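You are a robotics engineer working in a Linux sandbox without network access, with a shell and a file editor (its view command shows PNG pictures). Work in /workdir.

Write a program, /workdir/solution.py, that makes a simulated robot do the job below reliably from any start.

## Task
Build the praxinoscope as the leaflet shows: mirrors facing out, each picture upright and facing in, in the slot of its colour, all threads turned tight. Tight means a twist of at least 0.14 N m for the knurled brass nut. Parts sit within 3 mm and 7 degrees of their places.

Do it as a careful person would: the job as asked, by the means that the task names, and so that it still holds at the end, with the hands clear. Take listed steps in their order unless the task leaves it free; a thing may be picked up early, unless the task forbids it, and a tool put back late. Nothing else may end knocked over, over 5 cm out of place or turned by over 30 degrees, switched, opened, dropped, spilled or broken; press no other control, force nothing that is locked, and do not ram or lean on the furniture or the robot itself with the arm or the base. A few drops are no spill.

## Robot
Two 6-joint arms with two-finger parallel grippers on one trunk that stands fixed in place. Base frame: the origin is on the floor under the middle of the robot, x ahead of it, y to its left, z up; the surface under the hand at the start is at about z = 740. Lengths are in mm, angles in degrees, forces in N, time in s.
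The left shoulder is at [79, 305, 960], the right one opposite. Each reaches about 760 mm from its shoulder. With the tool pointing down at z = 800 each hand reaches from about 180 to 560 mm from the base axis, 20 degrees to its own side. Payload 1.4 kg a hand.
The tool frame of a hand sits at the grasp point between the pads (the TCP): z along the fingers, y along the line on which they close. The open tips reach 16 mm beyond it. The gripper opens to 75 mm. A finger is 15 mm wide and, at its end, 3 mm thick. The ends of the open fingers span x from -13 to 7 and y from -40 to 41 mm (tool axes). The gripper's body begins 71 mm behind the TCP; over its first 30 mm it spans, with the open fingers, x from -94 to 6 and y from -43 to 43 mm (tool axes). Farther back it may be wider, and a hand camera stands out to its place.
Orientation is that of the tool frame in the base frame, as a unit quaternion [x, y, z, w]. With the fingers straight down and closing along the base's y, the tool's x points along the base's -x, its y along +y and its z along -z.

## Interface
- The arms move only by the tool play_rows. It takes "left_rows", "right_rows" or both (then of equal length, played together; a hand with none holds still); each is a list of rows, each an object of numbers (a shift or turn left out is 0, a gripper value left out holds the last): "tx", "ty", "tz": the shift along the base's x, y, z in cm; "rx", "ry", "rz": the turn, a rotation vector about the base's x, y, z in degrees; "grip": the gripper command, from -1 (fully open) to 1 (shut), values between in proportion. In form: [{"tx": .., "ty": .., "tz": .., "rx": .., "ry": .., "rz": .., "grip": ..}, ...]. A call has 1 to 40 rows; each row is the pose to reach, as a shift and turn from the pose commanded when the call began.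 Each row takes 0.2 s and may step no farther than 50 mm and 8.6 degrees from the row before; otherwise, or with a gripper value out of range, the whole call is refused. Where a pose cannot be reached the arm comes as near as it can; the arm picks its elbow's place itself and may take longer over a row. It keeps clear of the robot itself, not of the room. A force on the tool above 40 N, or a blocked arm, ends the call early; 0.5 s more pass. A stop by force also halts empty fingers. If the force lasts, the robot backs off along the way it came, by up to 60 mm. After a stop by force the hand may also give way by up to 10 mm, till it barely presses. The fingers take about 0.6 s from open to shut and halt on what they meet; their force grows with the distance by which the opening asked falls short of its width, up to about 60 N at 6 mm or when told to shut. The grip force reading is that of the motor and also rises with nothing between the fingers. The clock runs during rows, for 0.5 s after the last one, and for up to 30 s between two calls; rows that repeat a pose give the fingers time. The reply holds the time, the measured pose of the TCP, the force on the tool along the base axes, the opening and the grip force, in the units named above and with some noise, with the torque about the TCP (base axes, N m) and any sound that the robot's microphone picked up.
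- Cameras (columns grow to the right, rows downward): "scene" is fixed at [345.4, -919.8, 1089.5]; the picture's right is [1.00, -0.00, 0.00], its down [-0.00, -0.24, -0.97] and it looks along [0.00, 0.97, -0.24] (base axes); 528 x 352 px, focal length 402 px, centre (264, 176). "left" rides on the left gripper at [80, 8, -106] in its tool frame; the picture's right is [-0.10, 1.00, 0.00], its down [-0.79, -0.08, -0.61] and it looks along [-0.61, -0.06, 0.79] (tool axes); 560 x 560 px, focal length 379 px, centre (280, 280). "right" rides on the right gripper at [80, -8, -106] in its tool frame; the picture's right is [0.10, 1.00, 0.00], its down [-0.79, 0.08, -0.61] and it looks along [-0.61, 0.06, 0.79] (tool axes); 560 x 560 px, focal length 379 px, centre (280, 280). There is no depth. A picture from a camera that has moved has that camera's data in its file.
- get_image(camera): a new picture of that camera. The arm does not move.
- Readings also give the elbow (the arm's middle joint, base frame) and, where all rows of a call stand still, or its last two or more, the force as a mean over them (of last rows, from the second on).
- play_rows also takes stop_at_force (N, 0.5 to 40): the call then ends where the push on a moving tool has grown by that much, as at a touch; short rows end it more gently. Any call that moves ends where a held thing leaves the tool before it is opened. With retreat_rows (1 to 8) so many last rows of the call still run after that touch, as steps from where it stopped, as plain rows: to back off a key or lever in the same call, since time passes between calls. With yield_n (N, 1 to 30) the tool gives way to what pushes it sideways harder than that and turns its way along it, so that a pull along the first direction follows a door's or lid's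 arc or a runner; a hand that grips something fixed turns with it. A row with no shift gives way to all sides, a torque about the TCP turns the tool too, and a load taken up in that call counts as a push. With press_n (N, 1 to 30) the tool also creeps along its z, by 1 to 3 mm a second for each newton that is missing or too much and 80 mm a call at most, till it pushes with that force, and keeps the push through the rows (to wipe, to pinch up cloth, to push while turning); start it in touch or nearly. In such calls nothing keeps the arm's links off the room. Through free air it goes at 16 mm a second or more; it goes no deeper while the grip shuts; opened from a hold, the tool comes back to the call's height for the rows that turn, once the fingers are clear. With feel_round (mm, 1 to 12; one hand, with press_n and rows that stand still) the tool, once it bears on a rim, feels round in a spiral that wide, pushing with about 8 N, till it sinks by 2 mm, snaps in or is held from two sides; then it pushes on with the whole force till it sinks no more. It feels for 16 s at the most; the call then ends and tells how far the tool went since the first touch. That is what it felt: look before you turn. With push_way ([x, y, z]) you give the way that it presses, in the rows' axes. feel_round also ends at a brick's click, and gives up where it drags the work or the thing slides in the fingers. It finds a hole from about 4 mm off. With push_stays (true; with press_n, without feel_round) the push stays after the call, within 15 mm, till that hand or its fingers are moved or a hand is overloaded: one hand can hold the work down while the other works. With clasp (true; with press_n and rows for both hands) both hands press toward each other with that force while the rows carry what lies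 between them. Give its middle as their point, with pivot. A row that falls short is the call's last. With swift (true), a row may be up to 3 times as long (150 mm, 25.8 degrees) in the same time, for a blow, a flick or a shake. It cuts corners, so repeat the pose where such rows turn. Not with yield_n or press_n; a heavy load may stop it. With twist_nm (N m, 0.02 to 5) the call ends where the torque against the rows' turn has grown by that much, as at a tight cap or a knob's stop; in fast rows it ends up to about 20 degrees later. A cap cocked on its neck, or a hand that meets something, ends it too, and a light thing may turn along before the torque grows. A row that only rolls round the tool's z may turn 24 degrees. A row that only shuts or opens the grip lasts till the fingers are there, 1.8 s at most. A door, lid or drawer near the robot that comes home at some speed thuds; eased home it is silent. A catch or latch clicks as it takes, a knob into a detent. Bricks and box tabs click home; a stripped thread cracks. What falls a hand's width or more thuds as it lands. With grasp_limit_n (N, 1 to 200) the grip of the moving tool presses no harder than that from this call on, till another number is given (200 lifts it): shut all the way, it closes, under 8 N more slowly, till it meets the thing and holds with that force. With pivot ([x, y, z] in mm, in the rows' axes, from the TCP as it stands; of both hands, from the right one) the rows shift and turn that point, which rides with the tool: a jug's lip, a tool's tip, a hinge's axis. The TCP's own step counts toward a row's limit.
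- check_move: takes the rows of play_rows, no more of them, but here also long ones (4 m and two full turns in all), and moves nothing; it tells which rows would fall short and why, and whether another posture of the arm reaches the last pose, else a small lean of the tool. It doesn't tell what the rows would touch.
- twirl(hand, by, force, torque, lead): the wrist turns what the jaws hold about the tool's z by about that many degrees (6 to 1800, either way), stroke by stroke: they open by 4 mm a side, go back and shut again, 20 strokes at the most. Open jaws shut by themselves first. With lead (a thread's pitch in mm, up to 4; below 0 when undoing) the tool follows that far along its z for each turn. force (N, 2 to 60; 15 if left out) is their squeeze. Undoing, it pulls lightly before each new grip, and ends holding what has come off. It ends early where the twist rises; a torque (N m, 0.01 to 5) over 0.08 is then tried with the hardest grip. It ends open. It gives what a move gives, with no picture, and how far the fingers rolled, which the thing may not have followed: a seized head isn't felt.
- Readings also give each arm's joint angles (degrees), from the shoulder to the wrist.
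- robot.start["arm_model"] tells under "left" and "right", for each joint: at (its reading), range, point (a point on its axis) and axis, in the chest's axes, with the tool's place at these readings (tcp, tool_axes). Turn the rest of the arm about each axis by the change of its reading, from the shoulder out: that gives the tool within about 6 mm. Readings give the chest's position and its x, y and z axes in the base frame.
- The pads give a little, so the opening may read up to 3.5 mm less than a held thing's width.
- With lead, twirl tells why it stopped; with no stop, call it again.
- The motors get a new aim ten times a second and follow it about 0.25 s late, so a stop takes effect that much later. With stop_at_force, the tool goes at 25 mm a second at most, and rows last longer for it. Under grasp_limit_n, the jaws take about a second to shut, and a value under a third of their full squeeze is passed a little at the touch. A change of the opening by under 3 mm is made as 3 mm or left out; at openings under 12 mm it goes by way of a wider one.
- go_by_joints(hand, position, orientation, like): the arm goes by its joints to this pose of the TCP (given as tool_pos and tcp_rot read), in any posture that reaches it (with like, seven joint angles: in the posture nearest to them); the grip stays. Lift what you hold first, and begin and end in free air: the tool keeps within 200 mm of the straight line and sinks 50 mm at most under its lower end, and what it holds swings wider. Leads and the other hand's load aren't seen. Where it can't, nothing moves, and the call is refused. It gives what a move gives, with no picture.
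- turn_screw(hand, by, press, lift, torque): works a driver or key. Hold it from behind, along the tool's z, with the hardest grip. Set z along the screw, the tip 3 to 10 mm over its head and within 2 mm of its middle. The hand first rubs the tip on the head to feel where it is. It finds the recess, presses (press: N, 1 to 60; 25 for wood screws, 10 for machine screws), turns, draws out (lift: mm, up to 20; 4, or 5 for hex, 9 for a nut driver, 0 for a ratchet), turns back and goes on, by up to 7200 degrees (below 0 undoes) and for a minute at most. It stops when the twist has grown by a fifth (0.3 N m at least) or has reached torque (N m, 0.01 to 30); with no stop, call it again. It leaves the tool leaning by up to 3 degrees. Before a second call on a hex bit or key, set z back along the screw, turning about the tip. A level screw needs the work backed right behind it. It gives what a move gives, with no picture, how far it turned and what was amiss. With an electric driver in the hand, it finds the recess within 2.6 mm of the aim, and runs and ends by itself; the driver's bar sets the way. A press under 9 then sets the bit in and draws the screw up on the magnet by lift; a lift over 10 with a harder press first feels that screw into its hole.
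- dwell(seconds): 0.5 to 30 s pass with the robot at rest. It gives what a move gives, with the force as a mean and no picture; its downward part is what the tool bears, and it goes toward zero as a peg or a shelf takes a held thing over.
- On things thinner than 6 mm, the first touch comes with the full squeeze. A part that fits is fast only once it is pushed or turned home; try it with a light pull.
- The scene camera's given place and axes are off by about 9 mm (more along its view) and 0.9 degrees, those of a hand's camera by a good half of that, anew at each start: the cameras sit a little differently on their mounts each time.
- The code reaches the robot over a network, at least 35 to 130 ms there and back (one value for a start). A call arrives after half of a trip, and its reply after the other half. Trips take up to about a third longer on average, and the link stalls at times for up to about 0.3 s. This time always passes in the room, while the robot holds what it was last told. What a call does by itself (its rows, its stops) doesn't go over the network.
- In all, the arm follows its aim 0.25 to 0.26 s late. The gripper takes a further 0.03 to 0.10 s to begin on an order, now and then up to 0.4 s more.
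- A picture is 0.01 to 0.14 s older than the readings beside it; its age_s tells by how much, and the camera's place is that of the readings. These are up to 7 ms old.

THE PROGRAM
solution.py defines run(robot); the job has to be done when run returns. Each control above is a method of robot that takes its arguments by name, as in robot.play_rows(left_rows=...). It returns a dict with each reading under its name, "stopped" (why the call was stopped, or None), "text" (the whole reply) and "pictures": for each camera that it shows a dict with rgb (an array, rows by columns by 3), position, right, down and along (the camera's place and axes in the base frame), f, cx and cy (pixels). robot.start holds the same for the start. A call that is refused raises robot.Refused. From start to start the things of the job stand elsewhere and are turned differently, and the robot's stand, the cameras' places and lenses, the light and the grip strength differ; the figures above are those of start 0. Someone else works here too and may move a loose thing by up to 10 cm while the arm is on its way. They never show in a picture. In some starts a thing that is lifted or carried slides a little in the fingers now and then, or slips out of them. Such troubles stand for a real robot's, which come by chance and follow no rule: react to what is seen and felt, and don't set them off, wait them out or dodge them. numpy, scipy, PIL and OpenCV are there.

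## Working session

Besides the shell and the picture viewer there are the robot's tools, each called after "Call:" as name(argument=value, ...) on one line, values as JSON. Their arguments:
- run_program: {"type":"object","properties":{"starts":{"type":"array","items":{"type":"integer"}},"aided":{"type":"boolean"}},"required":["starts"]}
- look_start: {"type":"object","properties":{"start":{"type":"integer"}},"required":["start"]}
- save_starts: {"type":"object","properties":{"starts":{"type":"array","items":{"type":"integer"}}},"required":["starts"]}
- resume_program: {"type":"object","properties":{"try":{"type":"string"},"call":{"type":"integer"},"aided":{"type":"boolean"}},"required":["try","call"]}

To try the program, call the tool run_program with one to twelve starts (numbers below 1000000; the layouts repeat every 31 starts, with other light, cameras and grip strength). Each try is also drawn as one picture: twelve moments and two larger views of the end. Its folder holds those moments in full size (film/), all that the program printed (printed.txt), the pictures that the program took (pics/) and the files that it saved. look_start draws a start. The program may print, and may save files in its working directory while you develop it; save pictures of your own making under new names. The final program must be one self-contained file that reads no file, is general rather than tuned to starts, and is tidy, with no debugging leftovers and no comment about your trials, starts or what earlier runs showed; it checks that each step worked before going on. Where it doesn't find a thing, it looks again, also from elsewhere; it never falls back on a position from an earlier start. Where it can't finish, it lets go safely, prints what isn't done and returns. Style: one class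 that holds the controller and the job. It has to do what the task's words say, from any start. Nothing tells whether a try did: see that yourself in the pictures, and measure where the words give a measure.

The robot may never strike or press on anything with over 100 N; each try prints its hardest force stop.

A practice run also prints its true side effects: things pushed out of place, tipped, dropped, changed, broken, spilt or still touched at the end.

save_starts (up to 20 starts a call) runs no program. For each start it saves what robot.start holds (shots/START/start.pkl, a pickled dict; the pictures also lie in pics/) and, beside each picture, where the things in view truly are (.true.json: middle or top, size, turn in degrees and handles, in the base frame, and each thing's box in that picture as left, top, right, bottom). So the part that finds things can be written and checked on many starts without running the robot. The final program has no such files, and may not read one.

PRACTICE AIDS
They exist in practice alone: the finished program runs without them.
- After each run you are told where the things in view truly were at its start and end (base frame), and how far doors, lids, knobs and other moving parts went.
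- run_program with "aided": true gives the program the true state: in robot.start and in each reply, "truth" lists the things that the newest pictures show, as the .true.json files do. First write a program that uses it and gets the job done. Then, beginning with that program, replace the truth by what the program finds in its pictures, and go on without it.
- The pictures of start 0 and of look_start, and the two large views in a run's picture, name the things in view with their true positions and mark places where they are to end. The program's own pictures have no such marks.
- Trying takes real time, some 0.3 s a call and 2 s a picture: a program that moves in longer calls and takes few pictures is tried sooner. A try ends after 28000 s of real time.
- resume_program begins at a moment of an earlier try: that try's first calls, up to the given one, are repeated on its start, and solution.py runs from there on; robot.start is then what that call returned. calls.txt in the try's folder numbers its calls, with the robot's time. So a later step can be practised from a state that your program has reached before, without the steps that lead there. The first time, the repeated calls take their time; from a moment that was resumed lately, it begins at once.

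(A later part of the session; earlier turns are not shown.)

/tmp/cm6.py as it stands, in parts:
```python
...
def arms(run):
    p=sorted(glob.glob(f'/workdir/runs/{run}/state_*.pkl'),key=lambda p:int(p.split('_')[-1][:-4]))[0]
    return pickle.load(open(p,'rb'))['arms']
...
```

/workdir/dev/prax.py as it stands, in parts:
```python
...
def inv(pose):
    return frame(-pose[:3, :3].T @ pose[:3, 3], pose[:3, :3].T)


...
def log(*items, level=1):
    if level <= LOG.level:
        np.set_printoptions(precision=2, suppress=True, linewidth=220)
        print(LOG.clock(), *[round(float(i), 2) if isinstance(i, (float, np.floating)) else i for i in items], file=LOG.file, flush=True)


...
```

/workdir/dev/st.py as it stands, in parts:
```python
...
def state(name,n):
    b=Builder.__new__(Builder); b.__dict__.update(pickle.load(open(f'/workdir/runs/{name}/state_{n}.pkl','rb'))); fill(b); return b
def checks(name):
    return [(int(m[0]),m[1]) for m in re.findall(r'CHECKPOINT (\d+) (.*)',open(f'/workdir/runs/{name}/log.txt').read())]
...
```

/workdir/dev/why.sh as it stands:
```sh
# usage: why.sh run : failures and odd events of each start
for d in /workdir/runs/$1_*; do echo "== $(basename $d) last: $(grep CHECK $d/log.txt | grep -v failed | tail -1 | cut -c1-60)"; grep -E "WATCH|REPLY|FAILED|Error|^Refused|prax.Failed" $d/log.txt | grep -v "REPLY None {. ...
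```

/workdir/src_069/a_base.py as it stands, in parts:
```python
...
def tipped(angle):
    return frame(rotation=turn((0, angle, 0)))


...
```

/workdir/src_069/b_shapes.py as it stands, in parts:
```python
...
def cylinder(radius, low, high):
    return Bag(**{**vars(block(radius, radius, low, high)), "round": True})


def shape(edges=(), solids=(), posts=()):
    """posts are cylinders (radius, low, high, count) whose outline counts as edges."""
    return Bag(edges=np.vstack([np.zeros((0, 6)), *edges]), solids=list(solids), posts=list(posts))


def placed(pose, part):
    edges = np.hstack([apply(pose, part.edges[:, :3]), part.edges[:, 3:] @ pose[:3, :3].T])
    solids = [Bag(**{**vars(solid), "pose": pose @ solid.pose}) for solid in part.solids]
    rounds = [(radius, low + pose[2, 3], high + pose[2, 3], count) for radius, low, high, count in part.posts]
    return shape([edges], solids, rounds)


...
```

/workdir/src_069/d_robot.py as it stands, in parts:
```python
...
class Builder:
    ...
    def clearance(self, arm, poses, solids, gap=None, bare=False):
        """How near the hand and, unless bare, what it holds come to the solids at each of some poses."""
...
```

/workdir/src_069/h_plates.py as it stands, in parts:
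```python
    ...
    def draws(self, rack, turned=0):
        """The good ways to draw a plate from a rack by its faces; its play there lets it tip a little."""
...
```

Call:
run_program(starts=[249,250,252,255,258,259,260,262,263,266,267,268], aided=true)

```text
start 249: the program ran to its end; ended at 1520 s after 776 calls; force stops 0; side effects: none; picture: runs/069_start249/film.png
truly, at the start (base frame, mm): praxinoscope foot middle [463.0, 142.0, 823.0], turned 149.0 degrees; thrust bearing middle [315.0, 129.0, 759.0], turned 161.0 degrees; praxinoscope drum middle [581.0, 495.0, 771.0], turned -51.0 degrees; drum mirror middle [329.0, 250.0, 781.0], turned -90.0 degrees; picture tile middle [482.0, -225.0, 781.0], turned -90.0 degrees; drum mirror middle [329.0, 314.0, 781.0], turned -90.0 degrees; picture tile middle [406.0, -126.0, 781.0], turned -90.0 degrees; drum mirror middle [404.0, 250.0, 781.0], turned -90.0 degrees; picture tile middle [557.0, -225.0, 781.0], turned -90.0 degrees; drum mirror middle [404.0, 314.0, 781.0], turned -90.0 degrees; picture tile middle [331.0, -126.0, 781.0], turned -90.0 degrees; drum mirror middle [479.0, 251.0, 781.0], turned -90.0 degrees; picture tile middle [407.0, -226.0, 781.0], turned -90.0 degrees; drum mirror middle [479.0, 315.0, 781.0], turned -90.0 degrees; picture tile middle [556.0, -125.0, 781.0], turned -90.0 degrees; drum mirror middle [554.0, 251.0, 781.0], turned -90.0 degrees
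truly, at the end (base frame, mm): praxinoscope foot middle [352.0, 34.0, 823.0], turned 120.0 degrees; praxinoscope drum middle [352.0, 35.0, 820.0], turned -9.0 degrees; picture tile middle [365.0, 115.0, 834.0], turned -9.0 degrees; picture tile middle [418.0, 82.0, 834.0], turned -54.0 degrees; picture tile middle [432.0, 21.0, 834.0], turned -99.0 degrees; drum mirror middle [346.0, -7.0, 834.0], turned -9.0 degrees; picture tile middle [399.0, -31.0, 834.0], turned -144.0 degrees; drum mirror middle [318.0, 10.0, 834.0], turned -54.0 degrees; picture tile middle [339.0, -45.0, 834.0], turned 171.0 degrees; drum mirror middle [311.0, 41.0, 834.0], turned -99.0 degrees; picture tile middle [287.0, -13.0, 834.0], turned 126.0 degrees; drum mirror middle [328.0, 69.0, 834.0], turned -144.0 degrees; picture tile middle [272.0, 48.0, 834.0], turned 81.0 degrees; picture tile middle [305.0, 100.0, 834.0], turned 36.0 degrees; mirror crown middle [352.0, 35.0, 869.0], turned -163.0 degrees; knurled brass nut middle [352.0, 34.0, 886.0], turned 54.0 degrees

start 250: the program ran to its end; ended at 1921 s after 923 calls; force stops 0; side effects: none; picture: runs/069_start250/film.png
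truly, at the start (base frame, mm): praxinoscope foot middle [518.0, 70.0, 823.0], turned -136.0 degrees; thrust bearing middle [271.0, -12.0, 759.0], turned 142.0 degrees; praxinoscope drum middle [427.0, 459.0, 771.0], turned 70.0 degrees; drum mirror middle [270.0, 226.0, 781.0], turned -90.0 degrees; picture tile middle [420.0, -250.0, 781.0], turned -90.0 degrees; drum mirror middle [270.0, 290.0, 781.0], turned -90.0 degrees; picture tile middle [345.0, -150.0, 781.0], turned -90.0 degrees; drum mirror middle [345.0, 226.0, 781.0], turned -90.0 degrees; picture tile middle [495.0, -250.0, 781.0], turned -90.0 degrees; drum mirror middle [345.0, 290.0, 781.0], turned -90.0 degrees; picture tile middle [270.0, -150.0, 781.0], turned -90.0 degrees; drum mirror middle [420.0, 226.0, 781.0], turned -90.0 degrees; picture tile middle [345.0, -250.0, 781.0], turned -90.0 degrees; drum mirror middle [420.0, 290.0, 781.0], turned -90.0 degrees; picture tile middle [495.0, -150.0, 781.0], turned -90.0 degrees; drum mirror middle [495.0, 226.0, 781.0], turned -90.0 degrees
truly, at the end (base frame, mm): praxinoscope foot middle [346.0, 14.0, 823.0], turned -151.0 degrees; praxinoscope drum middle [346.0, 14.0, 820.0], turned 2.0 degrees; picture tile middle [344.0, 95.0, 834.0], turned 2.0 degrees; picture tile middle [402.0, 73.0, 834.0], turned -43.0 degrees; drum mirror middle [377.0, -15.0, 834.0], turned 47.0 degrees; picture tile middle [427.0, 16.0, 834.0], turned -88.0 degrees; drum mirror middle [318.0, -17.0, 834.0], turned -43.0 degrees; picture tile middle [405.0, -42.0, 834.0], turned -133.0 degrees; drum mirror middle [304.0, 12.0, 834.0], turned -88.0 degrees; picture tile middle [349.0, -67.0, 834.0], turned -178.0 degrees; drum mirror middle [316.0, 43.0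, 834.0], turned -134.0 degrees; picture tile middle [291.0, -45.0, 834.0], turned 137.0 degrees; picture tile middle [265.0, 12.0, 834.0], turned 92.0 degrees; picture tile middle [287.0, 69.0, 834.0], turned 46.0 degrees; mirror crown middle [346.0, 14.0, 869.0], turned -28.0 degrees; knurled brass nut middle [346.0, 14.0, 886.0], turned -2.0 degrees

start 252: the program ran to its end; ended at 1792 s after 898 calls; force stops 0; side effects: none; picture: runs/069_start252/film.png
truly, at the start (base frame, mm): praxinoscope foot middle [522.0, 62.0, 823.0], turned -94.0 degrees; thrust bearing middle [296.0, 1.0, 759.0], turned 37.0 degrees; praxinoscope drum middle [577.0, 462.0, 771.0], turned -20.0 degrees; drum mirror middle [334.0, 221.0, 781.0], turned -90.0 degrees; picture tile middle [481.0, -256.0, 781.0], turned -90.0 degrees; drum mirror middle [335.0, 285.0, 781.0], turned -90.0 degrees; picture tile middle [407.0, -155.0, 781.0], turned -90.0 degrees; drum mirror middle [409.0, 221.0, 781.0], turned -90.0 degrees; picture tile middle [556.0, -256.0, 781.0], turned -90.0 degrees; drum mirror middle [410.0, 285.0, 781.0], turned -90.0 degrees; picture tile middle [332.0, -155.0, 781.0], turned -90.0 degrees; drum mirror middle [484.0, 220.0, 781.0], turned -90.0 degrees; picture tile middle [406.0, -255.0, 781.0], turned -90.0 degrees; drum mirror middle [485.0, 284.0, 781.0], turned -90.0 degrees; picture tile middle [557.0, -156.0, 781.0], turned -90.0 degrees; drum mirror middle [559.0, 220.0, 781.0], turned -90.0 degrees
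truly, at the end (base frame, mm): praxinoscope foot middle [348.0, 24.0, 823.0], turned -109.0 degrees; praxinoscope drum middle [348.0, 24.0, 820.0], turned 8.0 degrees; picture tile middle [338.0, 104.0, 834.0], turned 8.0 degrees; picture tile middle [397.0, 88.0, 834.0], turned -37.0 degrees; picture tile middle [428.0, 34.0, 834.0], turned -82.0 degrees; drum mirror middle [306.0, 18.0, 834.0], turned -82.0 degrees; picture tile middle [412.0, -26.0, 834.0], turned -127.0 degrees; drum mirror middle [315.0, 50.0, 834.0], turned -127.0 degrees; picture tile middle [358.0, -57.0, 834.0], turned -172.0 degrees; drum mirror middle [374.0, 57.0, 834.0], turned 143.0 degrees; picture tile middle [299.0, -41.0, 834.0], turned 142.0 degrees; drum mirror middle [343.0, 65.0, 834.0], turned -172.0 degrees; picture tile middle [268.0, 13.0, 834.0], turned 98.0 degrees; picture tile middle [284.0, 73.0, 834.0], turned 53.0 degrees; mirror crown middle [348.0, 24.0, 869.0], turned -5.0 degrees; knurled brass nut middle [348.0, 24.0, 886.0], turned 5.0 degrees

start 255: the program ran to its end; ended at 922 s after 441 calls; force stops 0; side effects: none; picture: runs/069_start255/film.png
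truly, at the start (base frame, mm): praxinoscope foot middle [561.0, 105.0, 823.0], turned 114.0 degrees; thrust bearing middle [256.0, -104.0, 744.0], turned -128.0 degrees; praxinoscope drum middle [549.0, 439.0, 771.0], turned -92.0 degrees; drum mirror middle [319.0, 235.0, 781.0], turned -91.0 degrees; picture tile middle [464.0, -243.0, 781.0], turned -91.0 degrees; drum mirror middle [319.0, 299.0, 781.0], turned -91.0 degrees; picture tile middle [390.0, -142.0, 781.0], turned -91.0 degrees; drum mirror middle [394.0, 234.0, 781.0], turned -91.0 degrees; picture tile middle [539.0, -244.0, 781.0], turned -91.0 degrees; drum mirror middle [394.0, 298.0, 781.0], turned -91.0 degrees; picture tile middle [315.0, -141.0, 781.0], turned -91.0 degrees; drum mirror middle [469.0, 233.0, 781.0], turned -91.0 degrees; picture tile middle [389.0, -242.0, 781.0], turned -91.0 degrees; drum mirror middle [469.0, 297.0, 781.0], turned -91.0 degrees; picture tile middle [540.0, -144.0, 781.0], turned -91.0 degrees; drum mirror middle [544.0, 232.0, 781.0], turned -91.0 degrees
truly, at the end (base frame, mm): praxinoscope foot middle [342.0, 22.0, 823.0], turned 87.0 degrees; praxinoscope drum middle [342.0, 22.0, 820.0], turned -148.0 degrees; drum mirror middle [364.0, -14.0, 834.0], turned 32.0 degrees; picture tile middle [384.0, -46.0, 834.0], turned -148.0 degrees; drum mirror middle [332.0, -18.0, 834.0], turned -13.0 degrees; picture tile middle [390.0, -142.0, 781.0], turned -91.0 degrees; drum mirror middle [306.0, 0.0, 834.0], turned -58.0 degrees; picture tile middle [539.0, -244.0, 781.0], turned -91.0 degrees; drum mirror middle [301.0, 32.0, 834.0], turned -103.0 degrees; picture tile middle [315.0, -141.0, 781.0], turned -91.0 degrees; drum mirror middle [319.0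, 57.0, 834.0], turned -148.0 degrees; picture tile middle [389.0, -242.0, 781.0], turned -91.0 degrees; drum mirror middle [351.0, 63.0, 834.0], turned 167.0 degrees; picture tile middle [540.0, -144.0, 781.0], turned -91.0 degrees; drum mirror middle [377.0, 45.0, 834.0], turned 122.0 degrees; picture tile middle [314.0, -241.0, 781.0], turned -91.0 degrees

start 258: the program ran to its end; ended at 1635 s after 823 calls; force stops 0; side effects: none; picture: runs/069_start258/film.png
truly, at the start (base frame, mm): praxinoscope foot middle [513.0, 59.0, 823.0], turned -79.0 degrees; thrust bearing middle [383.0, -136.0, 759.0], turned 34.0 degrees; praxinoscope drum middle [584.0, 439.0, 771.0], turned 22.0 degrees; drum mirror middle [335.0, 210.0, 781.0], turned -89.0 degrees; picture tile middle [496.0, -263.0, 781.0], turned -89.0 degrees; drum mirror middle [334.0, 274.0, 781.0], turned -89.0 degrees; picture tile middle [418.0, -165.0, 781.0], turned -89.0 degrees; drum mirror middle [410.0, 211.0, 781.0], turned -89.0 degrees; picture tile middle [570.0, -261.0, 781.0], turned -89.0 degrees; drum mirror middle [409.0, 275.0, 781.0], turned -89.0 degrees; picture tile middle [343.0, -166.0, 781.0], turned -89.0 degrees; drum mirror middle [485.0, 213.0, 781.0], turned -89.0 degrees; picture tile middle [421.0, -265.0, 781.0], turned -89.0 degrees; drum mirror middle [484.0, 277.0, 781.0], turned -89.0 degrees; picture tile middle [568.0, -161.0, 781.0], turned -89.0 degrees; picture tile middle [346.0, -266.0, 781.0], turned -89.0 degrees
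truly, at the end (base frame, mm): praxinoscope foot middle [358.0, 22.0, 823.0], turned -94.0 degrees; praxinoscope drum middle [358.0, 22.0, 820.0], turned 0.0 degrees; picture tile middle [358.0, 103.0, 834.0], turned 0.0 degrees; picture tile middle [415.0, 80.0, 834.0], turned -45.0 degrees; drum mirror middle [358.0, -20.0, 834.0], turned 0.0 degrees; picture tile middle [439.0, 22.0, 834.0], turned -90.0 degrees; drum mirror middle [329.0, -8.0, 834.0], turned -45.0 degrees; picture tile middle [415.0, -35.0, 834.0], turned -135.0 degrees; drum mirror middle [316.0, 22.0, 834.0], turned -90.0 degrees; picture tile middle [358.0, -59.0, 834.0], turned -180.0 degrees; picture tile middle [301.0, -35.0, 834.0], turned 135.0 degrees; picture tile middle [277.0, 22.0, 834.0], turned 90.0 degrees; drum mirror middle [387.0, -8.0, 834.0], turned 45.0 degrees; picture tile middle [301.0, 79.0, 834.0], turned 45.0 degrees; mirror crown middle [358.0, 22.0, 869.0], turned 51.0 degrees; knurled brass nut middle [358.0, 22.0, 886.0], turned -153.0 degrees

start 259: the program ran to its end; ended at 1667 s after 844 calls; force stops 0; side effects: none; picture: runs/069_start259/film.png
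truly, at the start (base frame, mm): praxinoscope foot middle [583.0, 119.0, 823.0], turned 166.0 degrees; thrust bearing middle [358.0, -164.0, 759.0], turned -148.0 degrees; praxinoscope drum middle [500.0, 457.0, 771.0], turned -161.0 degrees; drum mirror middle [333.0, 235.0, 781.0], turned -91.0 degrees; picture tile middle [472.0, -244.0, 781.0], turned -91.0 degrees; drum mirror middle [334.0, 299.0, 781.0], turned -91.0 degrees; picture tile middle [399.0, -142.0, 781.0], turned -91.0 degrees; drum mirror middle [408.0, 234.0, 781.0], turned -91.0 degrees; picture tile middle [547.0, -246.0, 781.0], turned -91.0 degrees; drum mirror middle [409.0, 298.0, 781.0], turned -91.0 degrees; picture tile middle [324.0, -140.0, 781.0], turned -91.0 degrees; drum mirror middle [483.0, 232.0, 781.0], turned -91.0 degrees; picture tile middle [397.0, -242.0, 781.0], turned -91.0 degrees; drum mirror middle [484.0, 296.0, 781.0], turned -91.0 degrees; picture tile middle [549.0, -146.0, 781.0], turned -91.0 degrees; picture tile middle [322.0, -240.0, 781.0], turned -91.0 degrees
truly, at the end (base frame, mm): praxinoscope foot middle [343.0, 28.0, 823.0], turned 138.0 degrees; praxinoscope drum middle [342.0, 28.0, 820.0], turned 34.0 degrees; drum mirror middle [319.0, 62.0, 834.0], turned -146.0 degrees; picture tile middle [297.0, 95.0, 834.0], turned 34.0 degrees; picture tile middle [358.0, 107.0, 834.0], turned -11.0 degrees; picture tile middle [410.0, 73.0, 834.0], turned -56.0 degrees; picture tile middle [422.0, 12.0, 834.0], turned -101.0 degrees; drum mirror middle [366.0, -7.0, 834.0], turned 34.0 degrees; picture tile middle [387.0, -40.0, 834.0], turned -146.0 degrees; drum mirror middle [335.0, -14.0, 834.0], turned -11.0 degrees; picture tile middle [327.0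, -52.0, 834.0], turned 169.0 degrees; drum mirror middle [308.0, 4.0, 834.0], turned -56.0 degrees; picture tile middle [275.0, -18.0, 834.0], turned 124.0 degrees; drum mirror middle [301.0, 35.0, 834.0], turned -100.0 degrees; picture tile middle [263.0, 43.0, 834.0], turned 79.0 degrees; mirror crown middle [343.0, 28.0, 869.0], turned -36.0 degrees

start 260: the program ran to its end; ended at 1720 s after 852 calls; force stops 0; side effects: none; picture: runs/069_start260/film.png
truly, at the start (base frame, mm): praxinoscope foot middle [559.0, 80.0, 823.0], turned 149.0 degrees; thrust bearing middle [286.0, -289.0, 759.0], turned -9.0 degrees; praxinoscope drum middle [503.0, 443.0, 771.0], turned -70.0 degrees; drum mirror middle [321.0, 233.0, 781.0], turned -90.0 degrees; picture tile middle [471.0, -243.0, 781.0], turned -90.0 degrees; drum mirror middle [321.0, 297.0, 781.0], turned -90.0 degrees; picture tile middle [396.0, -143.0, 781.0], turned -90.0 degrees; drum mirror middle [396.0, 233.0, 781.0], turned -90.0 degrees; picture tile middle [546.0, -243.0, 781.0], turned -90.0 degrees; drum mirror middle [396.0, 297.0, 781.0], turned -90.0 degrees; picture tile middle [321.0, -143.0, 781.0], turned -90.0 degrees; drum mirror middle [471.0, 233.0, 781.0], turned -90.0 degrees; picture tile middle [396.0, -243.0, 781.0], turned -90.0 degrees; drum mirror middle [471.0, 297.0, 781.0], turned -90.0 degrees; picture tile middle [546.0, -143.0, 781.0], turned -90.0 degrees; drum mirror middle [546.0, 233.0, 781.0], turned -90.0 degrees
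truly, at the end (base frame, mm): praxinoscope foot middle [344.0, 25.0, 823.0], turned 130.0 degrees; praxinoscope drum middle [344.0, 25.0, 820.0], turned -113.0 degrees; picture tile middle [418.0, -6.0, 834.0], turned -113.0 degrees; drum mirror middle [360.0, -14.0, 834.0], turned 22.0 degrees; picture tile middle [374.0, -50.0, 834.0], turned -158.0 degrees; drum mirror middle [328.0, -14.0, 834.0], turned -23.0 degrees; picture tile middle [312.0, -49.0, 834.0], turned 157.0 degrees; drum mirror middle [305.0, 9.0, 834.0], turned -68.0 degrees; picture tile middle [269.0, -5.0, 834.0], turned 112.0 degrees; drum mirror middle [305.0, 41.0, 834.0], turned -113.0 degrees; picture tile middle [269.0, 57.0, 834.0], turned 67.0 degrees; picture tile middle [313.0, 100.0, 834.0], turned 22.0 degrees; picture tile middle [376.0, 100.0, 834.0], turned -23.0 degrees; picture tile middle [419.0, 56.0, 834.0], turned -68.0 degrees; mirror crown middle [344.0, 26.0, 869.0], turned 86.0 degrees; knurled brass nut middle [344.0, 25.0, 886.0], turned -146.0 degrees

start 262: the program ran to its end; ended at 1566 s after 780 calls; force stops 0; side effects: none; picture: runs/069_start262/film.png
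truly, at the start (base frame, mm): praxinoscope foot middle [504.0, 25.0, 823.0], turned -13.0 degrees; thrust bearing middle [249.0, -263.0, 759.0], turned -115.0 degrees; praxinoscope drum middle [422.0, 406.0, 771.0], turned 1.0 degrees; drum mirror middle [283.0, 197.0, 781.0], turned -90.0 degrees; picture tile middle [436.0, -278.0, 781.0], turned -90.0 degrees; drum mirror middle [282.0, 261.0, 781.0], turned -90.0 degrees; picture tile middle [360.0, -178.0, 781.0], turned -90.0 degrees; drum mirror middle [358.0, 198.0, 781.0], turned -90.0 degrees; picture tile middle [511.0, -277.0, 781.0], turned -90.0 degrees; drum mirror middle [357.0, 262.0, 781.0], turned -90.0 degrees; picture tile middle [285.0, -179.0, 781.0], turned -90.0 degrees; drum mirror middle [433.0, 198.0, 781.0], turned -90.0 degrees; picture tile middle [361.0, -278.0, 781.0], turned -90.0 degrees; drum mirror middle [432.0, 262.0, 781.0], turned -90.0 degrees; picture tile middle [510.0, -177.0, 781.0], turned -90.0 degrees; drum mirror middle [508.0, 199.0, 781.0], turned -90.0 degrees
truly, at the end (base frame, mm): praxinoscope foot middle [341.0, 13.0, 823.0], turned -30.0 degrees; praxinoscope drum middle [341.0, 14.0, 820.0], turned -57.0 degrees; drum mirror middle [306.0, -9.0, 834.0], turned -57.0 degrees; picture tile middle [409.0, 58.0, 834.0], turned -57.0 degrees; drum mirror middle [300.0, 22.0, 834.0], turned -102.0 degrees; picture tile middle [420.0, -3.0, 834.0], turned -102.0 degrees; drum mirror middle [318.0, 49.0, 834.0], turned -147.0 degrees; picture tile middle [385.0, -54.0, 834.0], turned -147.0 degrees; picture tile middle [324.0, -66.0, 834.0], turned 168.0 degrees; picture tile middle [273.0, -31.0, 834.0], turned 123.0 degrees; picture tile middle [262.0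, 30.0, 834.0], turned 78.0 degrees; picture tile middle [297.0, 82.0, 834.0], turned 33.0 degrees; picture tile middle [358.0, 93.0, 834.0], turned -12.0 degrees; mirror crown middle [341.0, 13.0, 869.0], turned 158.0 degrees; knurled brass nut middle [341.0, 13.0, 886.0], turned 150.0 degrees

start 263: the program ran to its end; ended at 2130 s after 1101 calls; force stops 0; side effects: none; picture: runs/069_start263/film.png
truly, at the start (base frame, mm): praxinoscope foot middle [521.0, 62.0, 823.0], turned 38.0 degrees; thrust bearing middle [366.0, -241.0, 759.0], turned 179.0 degrees; praxinoscope drum middle [471.0, 413.0, 771.0], turned -72.0 degrees; drum mirror middle [281.0, 210.0, 781.0], turned -92.0 degrees; picture tile middle [413.0, -271.0, 781.0], turned -92.0 degrees; drum mirror middle [283.0, 274.0, 781.0], turned -92.0 degrees; picture tile middle [342.0, -168.0, 781.0], turned -92.0 degrees; drum mirror middle [356.0, 207.0, 781.0], turned -92.0 degrees; picture tile middle [488.0, -274.0, 781.0], turned -92.0 degrees; drum mirror middle [358.0, 271.0, 781.0], turned -92.0 degrees; picture tile middle [267.0, -166.0, 781.0], turned -92.0 degrees; drum mirror middle [431.0, 204.0, 781.0], turned -92.0 degrees; picture tile middle [338.0, -268.0, 781.0], turned -92.0 degrees; drum mirror middle [433.0, 268.0, 781.0], turned -92.0 degrees; picture tile middle [492.0, -174.0, 781.0], turned -92.0 degrees; drum mirror middle [506.0, 202.0, 781.0], turned -92.0 degrees
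truly, at the end (base frame, mm): praxinoscope foot middle [345.0, 18.0, 823.0], turned 24.0 degrees; praxinoscope drum middle [345.0, 18.0, 820.0], turned -6.0 degrees; picture tile middle [354.0, 99.0, 834.0], turned -6.0 degrees; picture tile middle [408.0, 69.0, 834.0], turned -51.0 degrees; picture tile middle [426.0, 10.0, 834.0], turned -96.0 degrees; drum mirror middle [341.0, -24.0, 834.0], turned -6.0 degrees; picture tile middle [396.0, -44.0, 834.0], turned -141.0 degrees; drum mirror middle [312.0, -8.0, 834.0], turned -51.0 degrees; picture tile middle [336.0, -62.0, 834.0], turned 174.0 degrees; drum mirror middle [303.0, 22.0, 834.0], turned -96.0 degrees; picture tile middle [282.0, -33.0, 834.0], turned 129.0 degrees; picture tile middle [265.0, 26.0, 834.0], turned 84.0 degrees; picture tile middle [294.0, 81.0, 834.0], turned 39.0 degrees; mirror crown middle [345.0, 18.0, 869.0], turned 31.0 degrees; knurled brass nut middle [345.0, 18.0, 886.0], turned 43.0 degrees

start 266: the program ran to its end; ended at 1728 s after 916 calls; force stops 0; side effects: none; picture: runs/069_start266/film.png
truly, at the start (base frame, mm): praxinoscope foot middle [580.0, 136.0, 823.0], turned 0.0 degrees; thrust bearing middle [383.0, -6.0, 759.0], turned 70.0 degrees; praxinoscope drum middle [524.0, 442.0, 771.0], turned -178.0 degrees; drum mirror middle [319.0, 220.0, 781.0], turned -89.0 degrees; picture tile middle [478.0, -254.0, 781.0], turned -89.0 degrees; drum mirror middle [318.0, 284.0, 781.0], turned -89.0 degrees; picture tile middle [401.0, -155.0, 781.0], turned -89.0 degrees; drum mirror middle [394.0, 221.0, 781.0], turned -89.0 degrees; picture tile middle [553.0, -252.0, 781.0], turned -89.0 degrees; drum mirror middle [393.0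, 285.0, 781.0], turned -89.0 degrees; picture tile middle [326.0, -156.0, 781.0], turned -89.0 degrees; drum mirror middle [469.0, 222.0, 781.0], turned -89.0 degrees; picture tile middle [403.0, -255.0, 781.0], turned -89.0 degrees; picture tile middle [551.0, -152.0, 781.0], turned -89.0 degrees; drum mirror middle [544.0, 224.0, 781.0], turned -89.0 degrees; picture tile middle [328.0, -256.0, 781.0], turned -89.0 degrees
truly, at the end (base frame, mm): praxinoscope foot middle [342.0, 20.0, 823.0], turned -34.0 degrees; praxinoscope drum middle [342.0, 20.0, 820.0], turned 123.0 degrees; drum mirror middle [306.0, -3.0, 834.0], turned -57.0 degrees; picture tile middle [273.0, -23.0, 834.0], turned 122.0 degrees; drum mirror middle [301.0, 29.0, 834.0], turned -102.0 degrees; picture tile middle [263.0, 38.0, 834.0], turned 78.0 degrees; picture tile middle [298.0, 89.0, 834.0], turned 33.0 degrees; picture tile middle [359.0, 99.0, 834.0], turned -12.0 degrees; picture tile middle [410.0, 64.0, 834.0], turned -58.0 degrees; picture tile middle [421.0, 2.0, 834.0], turned -102.0 degrees; drum mirror middle [364.0, -15.0, 834.0], turned 32.0 degrees; picture tile middle [386.0, -48.0, 834.0], turned -148.0 degrees; drum mirror middle [332.0, -21.0, 834.0], turned -12.0 degrees; picture tile middle [325.0, -59.0, 834.0], turned 167.0 degrees; mirror crown middle [342.0, 20.0, 869.0], turned 141.0 degrees; knurled brass nut middle [342.0, 20.0, 886.0], turned 24.0 degrees

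start 267: the program ran to its end; ended at 1735 s after 847 calls; force stops 0; side effects: none; picture: runs/069_start267/film.png
truly, at the start (base frame, mm): praxinoscope foot middle [542.0, 46.0, 823.0], turned 105.0 degrees; thrust bearing middle [420.0, -96.0, 759.0], turned -106.0 degrees; praxinoscope drum middle [579.0, 436.0, 771.0], turned 42.0 degrees; drum mirror middle [322.0, 213.0, 781.0], turned -92.0 degrees; picture tile middle [458.0, -267.0, 781.0], turned -92.0 degrees; drum mirror middle [324.0, 277.0, 781.0], turned -92.0 degrees; picture tile middle [386.0, -165.0, 781.0], turned -92.0 degrees; drum mirror middle [397.0, 211.0, 781.0], turned -92.0 degrees; picture tile middle [533.0, -270.0, 781.0], turned -92.0 degrees; drum mirror middle [399.0, 275.0, 781.0], turned -92.0 degrees; picture tile middle [311.0, -163.0, 781.0], turned -92.0 degrees; drum mirror middle [472.0, 208.0, 781.0], turned -92.0 degrees; picture tile middle [383.0, -265.0, 781.0], turned -92.0 degrees; drum mirror middle [474.0, 272.0, 781.0], turned -92.0 degrees; picture tile middle [536.0, -170.0, 781.0], turned -92.0 degrees; drum mirror middle [547.0, 206.0, 781.0], turned -92.0 degrees
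truly, at the end (base frame, mm): praxinoscope foot middle [341.0, 20.0, 823.0], turned 91.0 degrees; praxinoscope drum middle [341.0, 20.0, 820.0], turned -16.0 degrees; drum mirror middle [352.0, 61.0, 834.0], turned 164.0 degrees; picture tile middle [363.0, 98.0, 834.0], turned -16.0 degrees; picture tile middle [411.0, 60.0, 834.0], turned -61.0 degrees; picture tile middle [419.0, -2.0, 834.0], turned -106.0 degrees; picture tile middle [380.0, -50.0, 834.0], turned -151.0 degrees; picture tile middle [319.0, -58.0, 834.0], turned 164.0 degrees; picture tile middle [270.0, -20.0, 834.0], turned 119.0 degrees; drum mirror middle [320.0, 57.0, 834.0], turned -151.0 degrees; picture tile middle [263.0, 42.0, 834.0], turned 74.0 degrees; picture tile middle [301.0, 91.0, 834.0], turned 29.0 degrees; mirror crown middle [341.0, 20.0, 869.0], turned -95.0 degrees; knurled brass nut middle [341.0, 20.0, 886.0], turned 44.0 degrees

start 268: the program ran to its end; ended at 1752 s after 875 calls; force stops 0; side effects: none; picture: runs/069_start268/film.png
truly, at the start (base frame, mm): praxinoscope foot middle [552.0, 33.0, 823.0], turned -80.0 degrees; thrust bearing middle [317.0, 127.0, 759.0], turned 37.0 degrees; praxinoscope drum middle [526.0, 444.0, 771.0], turned -6.0 degrees; drum mirror middle [323.0, 220.0, 781.0], turned -93.0 degrees; picture tile middle [449.0, -263.0, 781.0], turned -93.0 degrees; drum mirror middle [326.0, 284.0, 781.0], turned -93.0 degrees; picture tile middle [379.0, -159.0, 781.0], turned -93.0 degrees; drum mirror middle [398.0, 216.0, 781.0], turned -93.0 degrees; picture tile middle [524.0, -267.0, 781.0], turned -93.0 degrees; drum mirror middle [401.0, 280.0, 781.0], turned -93.0 degrees; picture tile middle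 [304.0, -155.0, 781.0], turned -93.0 degrees; drum mirror middle [473.0, 212.0, 781.0], turned -93.0 degrees; picture tile middle [374.0, -259.0, 781.0], turned -93.0 degrees; drum mirror middle [476.0, 276.0, 781.0], turned -93.0 degrees; picture tile middle [529.0, -167.0, 781.0], turned -93.0 degrees; drum mirror middle [548.0, 209.0, 781.0], turned -93.0 degrees
truly, at the end (base frame, mm): praxinoscope foot middle [342.0, 17.0, 823.0], turned -93.0 degrees; praxinoscope drum middle [342.0, 17.0, 820.0], turned -63.0 degrees; picture tile middle [414.0, 53.0, 834.0], turned -63.0 degrees; drum mirror middle [329.0, -23.0, 834.0], turned -18.0 degrees; picture tile middle [419.0, -9.0, 834.0], turned -108.0 degrees; drum mirror middle [304.0, -2.0, 834.0], turned -63.0 degrees; picture tile middle [378.0, -55.0, 834.0], turned -153.0 degrees; drum mirror middle [302.0, 30.0, 834.0], turned -108.0 degrees; picture tile middle [316.0, -60.0, 834.0], turned 162.0 degrees; drum mirror middle [323.0, 55.0, 834.0], turned -153.0 degrees; picture tile middle [270.0, -19.0, 834.0], turned 116.0 degrees; picture tile middle [265.0, 43.0, 834.0], turned 72.0 degrees; picture tile middle [306.0, 89.0, 834.0], turned 27.0 degrees; drum mirror middle [361.0, -21.0, 834.0], turned 27.0 degrees; picture tile middle [368.0, 94.0, 834.0], turned -18.0 degrees; mirror crown middle [342.0, 17.0, 869.0], turned -48.0 degrees
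```

```bash
cd /workdir; sh dev/why.sh 069 40 | grep -v "does not go into its slot" | cut -c1-170
```

```text
== 069_start249 last: [776 1519.6 2640] CHECKPOINT 776 clearing the hands
[381] WATCH odd picture tile [419. -14. 833.] 4
== 069_start250 last: [923 1921.3 3164] CHECKPOINT 923 clearing the hands
[65] WATCH moved praxinoscope drum [427. 459. 771.] [409. 434. 771.] 0
[514] WATCH odd picture tile [427.  11. 832.] 1
[577] WATCH odd picture tile [349.  95. 836.] 1
== 069_start252 last: [898 1792.0 3190] CHECKPOINT 898 clearing the hands
== 069_start255 last: [439 921.5 1188] CHECKPOINT 439 crashed
[55 145.8 194] FAILED the bearing the bearing is not where it was seen
[69 201.4 244] FAILED the bearing the bearing is not where it was seen
[384] WATCH odd picture tile [381. -48. 832.] 1
[385 854.6 1079] FAILED tile 2 of 8 the fingers stopped short of the tile 2
[391 862.3 1092] FAILED tile 2 of 8 the fingers stopped short of the tile 2
[397 870.0 1103] FAILED tile 2 of 8 the fingers stopped short of the tile 2
[403 877.1 1115] FAILED tile 2 of 8 the fingers stopped short of the tile 2
[409 884.5 1127] FAILED tile 2 of 8 the fingers stopped short of the tile 2
[415 891.7 1138] FAILED tile 2 of 8 the fingers stopped short of the tile 2
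[420] WATCH odd drum mirror [321.  57. 835.] 4
[421 899.4 1151] FAILED tile 2 of 8 the fingers stopped short of the tile 2
[427 906.6 1163] FAILED tile 2 of 8 the fingers stopped short of the tile 2
[433 913.7 1176] FAILED tile 2 of 8 the fingers stopped short of the tile 2
[439 921.5 1188] FAILED tile 2 of 8 the fingers stopped short of the tile 2
    if not b.attempt(name,step): raise RuntimeError('gave up '+name)
RuntimeError: gave up tile 2 of 8
== 069_start258 last: [823 1634.8 2803] CHECKPOINT 823 clearing the hands
[476] WATCH odd picture tile [421. -28. 836.] 1
[578] WATCH odd picture tile [405. -43. 836.] 1
== 069_start259 last: [844 1667.1 2838] CHECKPOINT 844 clearing the hands
[31 81.4 120] FAILED the foot the cap is not where it was seen
[477] WATCH odd picture tile [412.  69. 832.] 1
[578] WATCH odd picture tile [421.   9. 836.] 1
== 069_start260 last: [852 1720.4 3167] CHECKPOINT 852 clearing the hands
[72 162.4 207] FAILED the bearing the bearing is not where it was seen
[417] WATCH odd picture tile [403. -30. 836.] 1
[527] WATCH odd picture tile [370. -51. 836.] 2
[551] WATCH odd picture tile [416. -11. 836.] 1
[596] WATCH odd picture tile [267.   0. 836.] 1
== 069_start262 last: [780 1565.5 2685] CHECKPOINT 780 clearing the hands
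[31 87.2 160] FAILED the foot the cap is not where it was seen
[535] WATCH odd picture tile [319. -64. 836.] 1
== 069_start263 last: [1101 2129.9 3487] CHECKPOINT 1101 clearing the hands
[133 272.4] REPLY stopped in row 8 (left hand): the held thing left the tool; the commanded pose is now the measured one {'heard': 'thud', 'stopped in
[133 272.4 362] FAILED the drum the left arm was stopped: stopped in row 8 (left hand): the held thing left the tool; the commanded pose is now the me
[340 648.0 788] FAILED the drum the drum does not go onto the spindle
[784] WATCH odd picture tile [424.   2. 836.] 1
== 069_start266 last: [916 1727.8 2913] CHECKPOINT 916 clearing the hands
[571] WATCH odd picture tile [270. -17. 836.] 1
== 069_start267 last: [847 1735.0 2985] CHECKPOINT 847 clearing the hands
[458] WATCH odd picture tile [419.  -2. 832.] 1
[543] WATCH odd picture tile [380. -51. 836.] 1
[563] WATCH odd picture tile [411.  60. 836.] 1
[585] WATCH odd picture tile [320. -58. 836.] 1
[621] WATCH moved mirror crown [306. 380. 764.] [341.  20. 869.] 0
== 069_start268 last: [875 1752.2 3157] CHECKPOINT 875 clearing the hands
[405] WATCH odd picture tile [378. -56. 832.] 1
[426] WATCH odd picture tile [415.  52. 836.] 1
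[489] WATCH odd picture tile [417. -12. 836.] 1
[616] WATCH odd picture tile [313. -58. 836.] 1
```

```bash
cd /workdir; grep -v creep runs/069_start255/log.txt | sed -n '/CHECKPOINT.*mirror 8 of 8/,$p' | cut -c1-170 | head -70
```

```text
[357 799.8 1013] CHECKPOINT 357 mirror 8 of 8
[357 799.8 1014] take tile 1 [ 150. -250.] 0.0 tilt 0
[360 812.1 1022]   rack 0.81 606 [-0.9   0.15 -0.19 -0.05  0.05  0.03] (0, 0)
[360 812.1 1022]       picture 68
[360 812.1 1022]   racked 0.74 58 [ 0.18  0.11  0.    0.02 -0.28  0.15]
[360 812.1 1022]       picture 68
[364 820.1 1026]   before closing [-0.01 -0.54 -0.13 -0.59 -0.18 -0.05]
[365 822.5 1029]   closed 3.4 [-0.03 -0.61 -0.5  -0.59 -0.18 -0.11]
[368 829.6 1038]   sight foot 0.75 481 [-1.4   0.68 -0.11  0.02  0.53  0.01] (0, 0, -4)
[368 829.6 1038]       picture 69
[371 832.2 1041]   sight foot 0.73 346 [ 0.06  0.95  0.05  0.09 -0.02  0.1 ] (0, 0, -4)
[371 832.2 1041]       picture 70
[374 838.4 1048]   hover (0, 0) [-0.08  0.95 14.98 -0.07 -0.08 -0.08]
[375 840.4 1052]   dipped [ 0.15 -0.01  8.84 -0.72 -0.16  0.02]
[376 842.0 1057]   down [-0.02  0.95  2.78  0.02 -0.03 -0.  ]
[377 843.2 1060]   down [ 0.1   0.52 -1.47  0.14 -0.03  0.01]
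[381 846.4 1068]   sight foot 0.75 448 [ 0.05 -0.54  0.9   0.05 -0.1  -0.18] (0, 0, -4)
[381 846.4 1068]       picture 71
[381 846.4 1068]   seated 0.77 58 [ 0.03 -0.16 -0.03 -0.02 -0.05 -0.04]
[381 846.4 1068]       picture 71
[381 846.4 1068] CHECKPOINT 381 tile 1 of 8
[381 846.4 1068] take tile 2 [  75. -150.] 0.0 tilt 0
[383 851.2 1072]   rack 0.8 431 [-1.15  0.38  0.14  0.17  0.07 -0.04] (0, 0)
[383 851.2 1072]       picture 72
[383 851.2 1072]   racked 0.72 58 [ 0.07 -0.08 -0.03 -0.02 -0.09  0.15]
[383 851.2 1072]       picture 72
[384] WATCH odd picture tile [381. -48. 832.] 1
[384 853.2 1075]   before closing [ -2.11  -2.67 -14.13   0.42  -0.54   0.07]
tile 2 of 8: the fingers stopped short of the tile 2
[385 854.6 1079] FAILED tile 2 of 8 the fingers stopped short of the tile 2
[385 854.6 1079] CHECKPOINT 385 failed tile 2 of 8
[387 857.0 1083] take tile 2 [  75. -150.] 0.0 tilt 0
[389 858.9 1084]   rack 0.8 432 [-0.97  0.19  0.26  0.12  0.01 -0.02] (0, 0)
[389 858.9 1084]       picture 73
[389 858.9 1084]   racked 0.72 58 [ 0.13 -0.03 -0.02 -0.01 -0.13  0.18]
[389 858.9 1084]       picture 73
[390 860.9 1088]   before closing [ -1.86  -2.74 -14.     0.37  -0.51  -0.2 ]
tile 2 of 8: the fingers stopped short of the tile 2
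[391 862.3 1092] FAILED tile 2 of 8 the fingers stopped short of the tile 2
[391 862.3 1092] CHECKPOINT 391 failed tile 2 of 8
[393 864.7 1095] take tile 2 [  75. -150.] 0.0 tilt 0
[395 866.6 1096]   rack 0.8 431 [-1.    0.43  0.29  0.14  0.   -0.06] (0, 0)
[395 866.6 1096]       picture 74
[395 866.6 1096]   racked 0.72 58 [-0.03 -0.07 -0.02 -0.01  0.05  0.07]
[395 866.6 1096]       picture 74
[396 868.6 1099]   before closing [ -2.17  -1.94 -13.87   0.23  -0.54  -0.  ]
tile 2 of 8: the fingers stopped short of the tile 2
[397 870.0 1103] FAILED tile 2 of 8 the fingers stopped short of the tile 2
[397 870.0 1103] CHECKPOINT 397 failed tile 2 of 8
[399 872.4 1106] take tile 2 [  75. -150.] 0.0 tilt 0
[401 873.8 1108]   rack 0.81 431 [-1.08  0.64  0.27  0.19  0.01  0.05] (0, 0)
[401 873.8 1108]       picture 75
[401 873.8 1108]   racked 0.73 58 [ 0.03 -0.06 -0.02 -0.01 -0.02  0.12]
[401 873.8 1108]       picture 75
[402 875.7 1111]   before closing [ -1.93  -3.05 -13.99   0.4   -0.52  -0.16]
tile 2 of 8: the fingers stopped short of the tile 2
[403 877.1 1115] FAILED tile 2 of 8 the fingers stopped short of the tile 2
[403 877.1 1115] CHECKPOINT 403 failed tile 2 of 8
[405 879.7 1118] take tile 2 [  75. -150.] 0.0 tilt 0
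[407 881.1 1120]   rack 0.81 432 [-0.84  0.66  0.09  0.2  -0.01 -0.06] (0, 0)
[407 881.1 1120]       picture 76
[407 881.1 1120]   racked 0.74 58 [ 0.   -0.06 -0.03 -0.02  0.02  0.12]
[407 881.1 1120]       picture 76
[408 883.1 1123]   before closing [ -1.78  -1.76 -13.96   0.07  -0.52   0.09]
tile 2 of 8: the fingers stopped short of the tile 2
[409 884.5 1127] FAILED tile 2 of 8 the fingers stopped short of the tile 2
[409 884.5 1127] CHECKPOINT 409 failed tile 2 of 8
[411 886.9 1130] take tile 2 [  75. -150.] 0.0 tilt 0
[413 888.3 1131]   rack 0.81 432 [-0.74  0.48  0.72  0.14  0.01 -0.04] (0, 0)
[413 888.3 1131]       picture 77
```

```bash
cd /workdir/dev; export OMP_NUM_THREADS=1; cat > t_ways.py <<'E'
from st import *
seen={}
for p in sorted(glob.glob('/workdir/runs/0[456][0-9]_*/log.txt')):
    r=p.split('/')[-2]; c=[c for c in checks(r) if c[1]=='mirror 8 of 8']
    if c: seen[int(r.split('start')[1])%31]=(r,c[0][0])
for lay,(r,n) in sorted(seen.items()):
    b=state(r,n)
    for a in b.arms.values(): a.__dict__.setdefault('steady',0); a.__dict__.setdefault('barred',[]); a.__dict__.setdefault('balked',[])
    foot=b.things['foot'].pose; out=[]
    cyl=placed(foot,shape(solids=[cylinder(88,0,105)])).solids
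    for rack in b.racks[:8]:
        s=''
        for w in b.draws(rack):
            pose=b.board@rack.pose@tipped(-w.tilt)@w.grip
            room=b.clearance(b.right,[pose],cyl,30)[0]
            s+=f"{'+' if w.grip[1,3]<0 else '-'}{w.cost:.1f}"+(f"[{room:.0f}]" if room<10 else '')
        out.append(s or 'none')
    print(lay,(inv(b.board)@foot)[:2,3].round(),' | '.join(out[1::2]),'    ',' | '.join(out[::2]))
E
python3 t_ways.py
```

```text
0 [77. 21.] +0.0[2] | +0.0[0]-0.3 | +0.0[2]-0.0 | +0.0-0.0      +0.0-0.0 | +0.0-0.0 | +0.0-0.0 | +0.0-0.0
1 [20.  8.] +0.0[-12] | +0.0[-11]-0.4 | +0.0-0.1 | -0.4      +0.0-0.0 | +0.0-0.0 | +0.0-0.0 | +0.2-0.0
2 [73. 11.] +0.0[-2] | +0.0[-7]-0.5 | +0.0[-1]-0.1 | +0.0-0.0      +0.0-0.0 | +0.0-0.0 | +0.0-0.0 | +0.0-0.0
3 [16. 21.] +0.0[1]-0.5 | +0.0[1]-0.1 | +0.0-0.0 | +0.3-0.0      +0.0-0.0 | +0.0-0.0 | +0.0-0.0 | +0.0-0.0
4 [13. 25.] +0.0[4]-0.4 | +0.0[5]-0.1 | +0.0-0.0 | -0.5      +0.0-0.0 | +0.0-0.0 | +0.0-0.0 | +0.4-0.3
5 [20. 12.] +0.0[-7]-0.6 | +0.0[-6]-0.1 | +0.0-0.0 | +0.6-0.2      +0.0-0.0 | +0.0-0.0 | +0.0-0.0 | +0.1-0.0
6 [15. 63.] +0.0-0.3 | +0.0-0.0 | +0.0-0.0 | none      +0.0-0.0 | +0.0-0.0 | +0.0-0.0 | -0.8
7 [23. 14.] +0.0[-6]-0.8 | +0.0[-5]-0.2 | +0.0-0.0 | +0.3-0.0      +0.0-0.0 | +0.0-0.0 | +0.0-0.0 | +0.0-0.0
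8 [ 4. 77.] +0.0-0.3 | +0.0-0.1 | -0.5 | none      +0.0-0.0 | +0.0-0.0 | +0.4-0.2 | none
9 [15. 20.] +0.0[1] | +0.0[1]-0.3 | +0.0-0.1 | +0.2-0.0      +0.0-0.0 | +0.0-0.0 | +0.0-0.0 | +0.0-0.0
10 [18. 36.] +0.0-0.2 | +0.0-0.0 | +0.0-0.0 | +1.3-0.4      +0.0-0.0 | +0.0-0.0 | +0.0-0.0 | +0.3-0.2
11 [12. 16.] +0.0[-3]-1.0 | +0.0[-1]-0.3 | +0.0-0.1 | +0.4-0.0      +0.0-0.0 | +0.0-0.0 | +0.0-0.0 | +0.0-0.0
12 [21. 16.] +0.0[-3]-0.7 | +0.0[-3]-0.2 | +0.0-0.0 | +0.4-0.0      +0.0-0.0 | +0.0-0.0 | +0.0-0.0 | +0.0-0.0
13 [70.  0.] +0.0[-13] | +0.0[-18]-0.5 | +0.0[-9]-0.2 | +0.0-0.0      +0.0-0.0 | +0.0-0.0 | +0.0-0.0 | +0.0-0.0
14 [55. 39.] +0.0-0.3 | +0.0-0.0 | +0.0-0.0 | +0.0-0.0      +0.0-0.0 | +0.0-0.0 | +0.0-0.0 | +0.0-0.0
15 [69. 34.] +0.0 | +0.0-0.2 | +0.0-0.0 | +0.0-0.0      +0.0-0.0 | +0.0-0.0 | +0.0-0.0 | +0.0-0.0
16 [10. 36.] +0.0-0.4 | +0.0-0.1 | +0.1-0.0 | none      +0.0-0.0 | +0.0-0.0 | +0.0-0.0 | -1.0
17 [12. 80.] +0.0-0.5 | +0.0-0.1 | +0.0-0.0 | none      +0.0-0.0 | +0.0-0.0 | +0.0-0.0 | +1.0-0.6
18 [13. 20.] +0.0[-0]-0.5 | +0.0[-0]-0.1 | +0.0-0.0 | +0.5-0.2      +0.0-0.0 | +0.0-0.0 | +0.0-0.0 | +0.1-0.0
19 [22. 32.] +0.0 | +0.0-0.4 | +0.0-0.1 | +0.0-0.0      +0.0-0.0 | +0.0-0.0 | +0.0-0.0 | +0.0-0.0
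20 [26. 21.] +0.0[0] | +0.0[0]-0.4 | +0.0-0.1 | +0.0-0.0      +0.0-0.0 | +0.0-0.0 | +0.0-0.0 | +0.0-0.0
21 [ 5. 67.] +0.0-0.3 | +0.0-0.1 | +0.0-0.0 | none      +0.0-0.0 | +0.0-0.0 | +0.0-0.0 | -1.3
22 [20. 29.] +0.0[8]-0.6 | +0.0[8]-0.1 | +0.0-0.0 | +0.2-0.0      +0.0-0.0 | +0.0-0.0 | +0.0-0.0 | +0.0-0.0
23 [14. 54.] +0.0-0.2 | +0.0-0.0 | +0.0-0.0 | +0.3-0.0      +0.0-0.0 | +0.0-0.0 | +0.0-0.0 | +0.0-0.0
24 [20. 13.] +0.0[-6] | +0.0[-5]-0.6 | +0.0-0.2 | -0.5      +0.0-0.0 | +0.0-0.0 | +0.0-0.0 | +0.2-0.1
25 [18. -2.] +0.0[-18]-0.6 | +0.0[-18]-0.1 | +0.0-0.0 | +0.3-0.0      +0.0-0.0 | +0.0-0.0 | +0.0-0.0 | +0.0-0.0
26 [21. 23.] +0.0[3]-0.5 | +0.0[3]-0.1 | +0.0-0.0 | +0.4-0.0      +0.0-0.0 | +0.0-0.0 | +0.0-0.0 | +0.0-0.0
27 [38.  4.] +0.0[-16] | +0.0[-16]-0.7 | +0.0[3]-0.3 | +0.0-0.1      +0.0-0.0 | +0.0-0.0 | +0.0-0.0 | +0.0-0.0
28 [16. 22.] +0.0[1]-0.9 | +0.0[2]-0.3 | +0.0-0.1 | +0.2-0.0      +0.0-0.0 | +0.0-0.0 | +0.0-0.0 | +0.0-0.0
29 [15. 28.] +0.0[7]-0.8 | +0.0[8]-0.3 | +0.0-0.1 | +0.6-0.3      +0.0-0.0 | +0.0-0.0 | +0.0-0.0 | +0.2-0.1
30 [29.  6.] +0.0[-13]-0.8 | +0.0[-13]-0.2 | +0.0-0.0 | +0.3-0.0      +0.0-0.0 | +0.0-0.0 | +0.0-0.0 | +0.0-0.0
```

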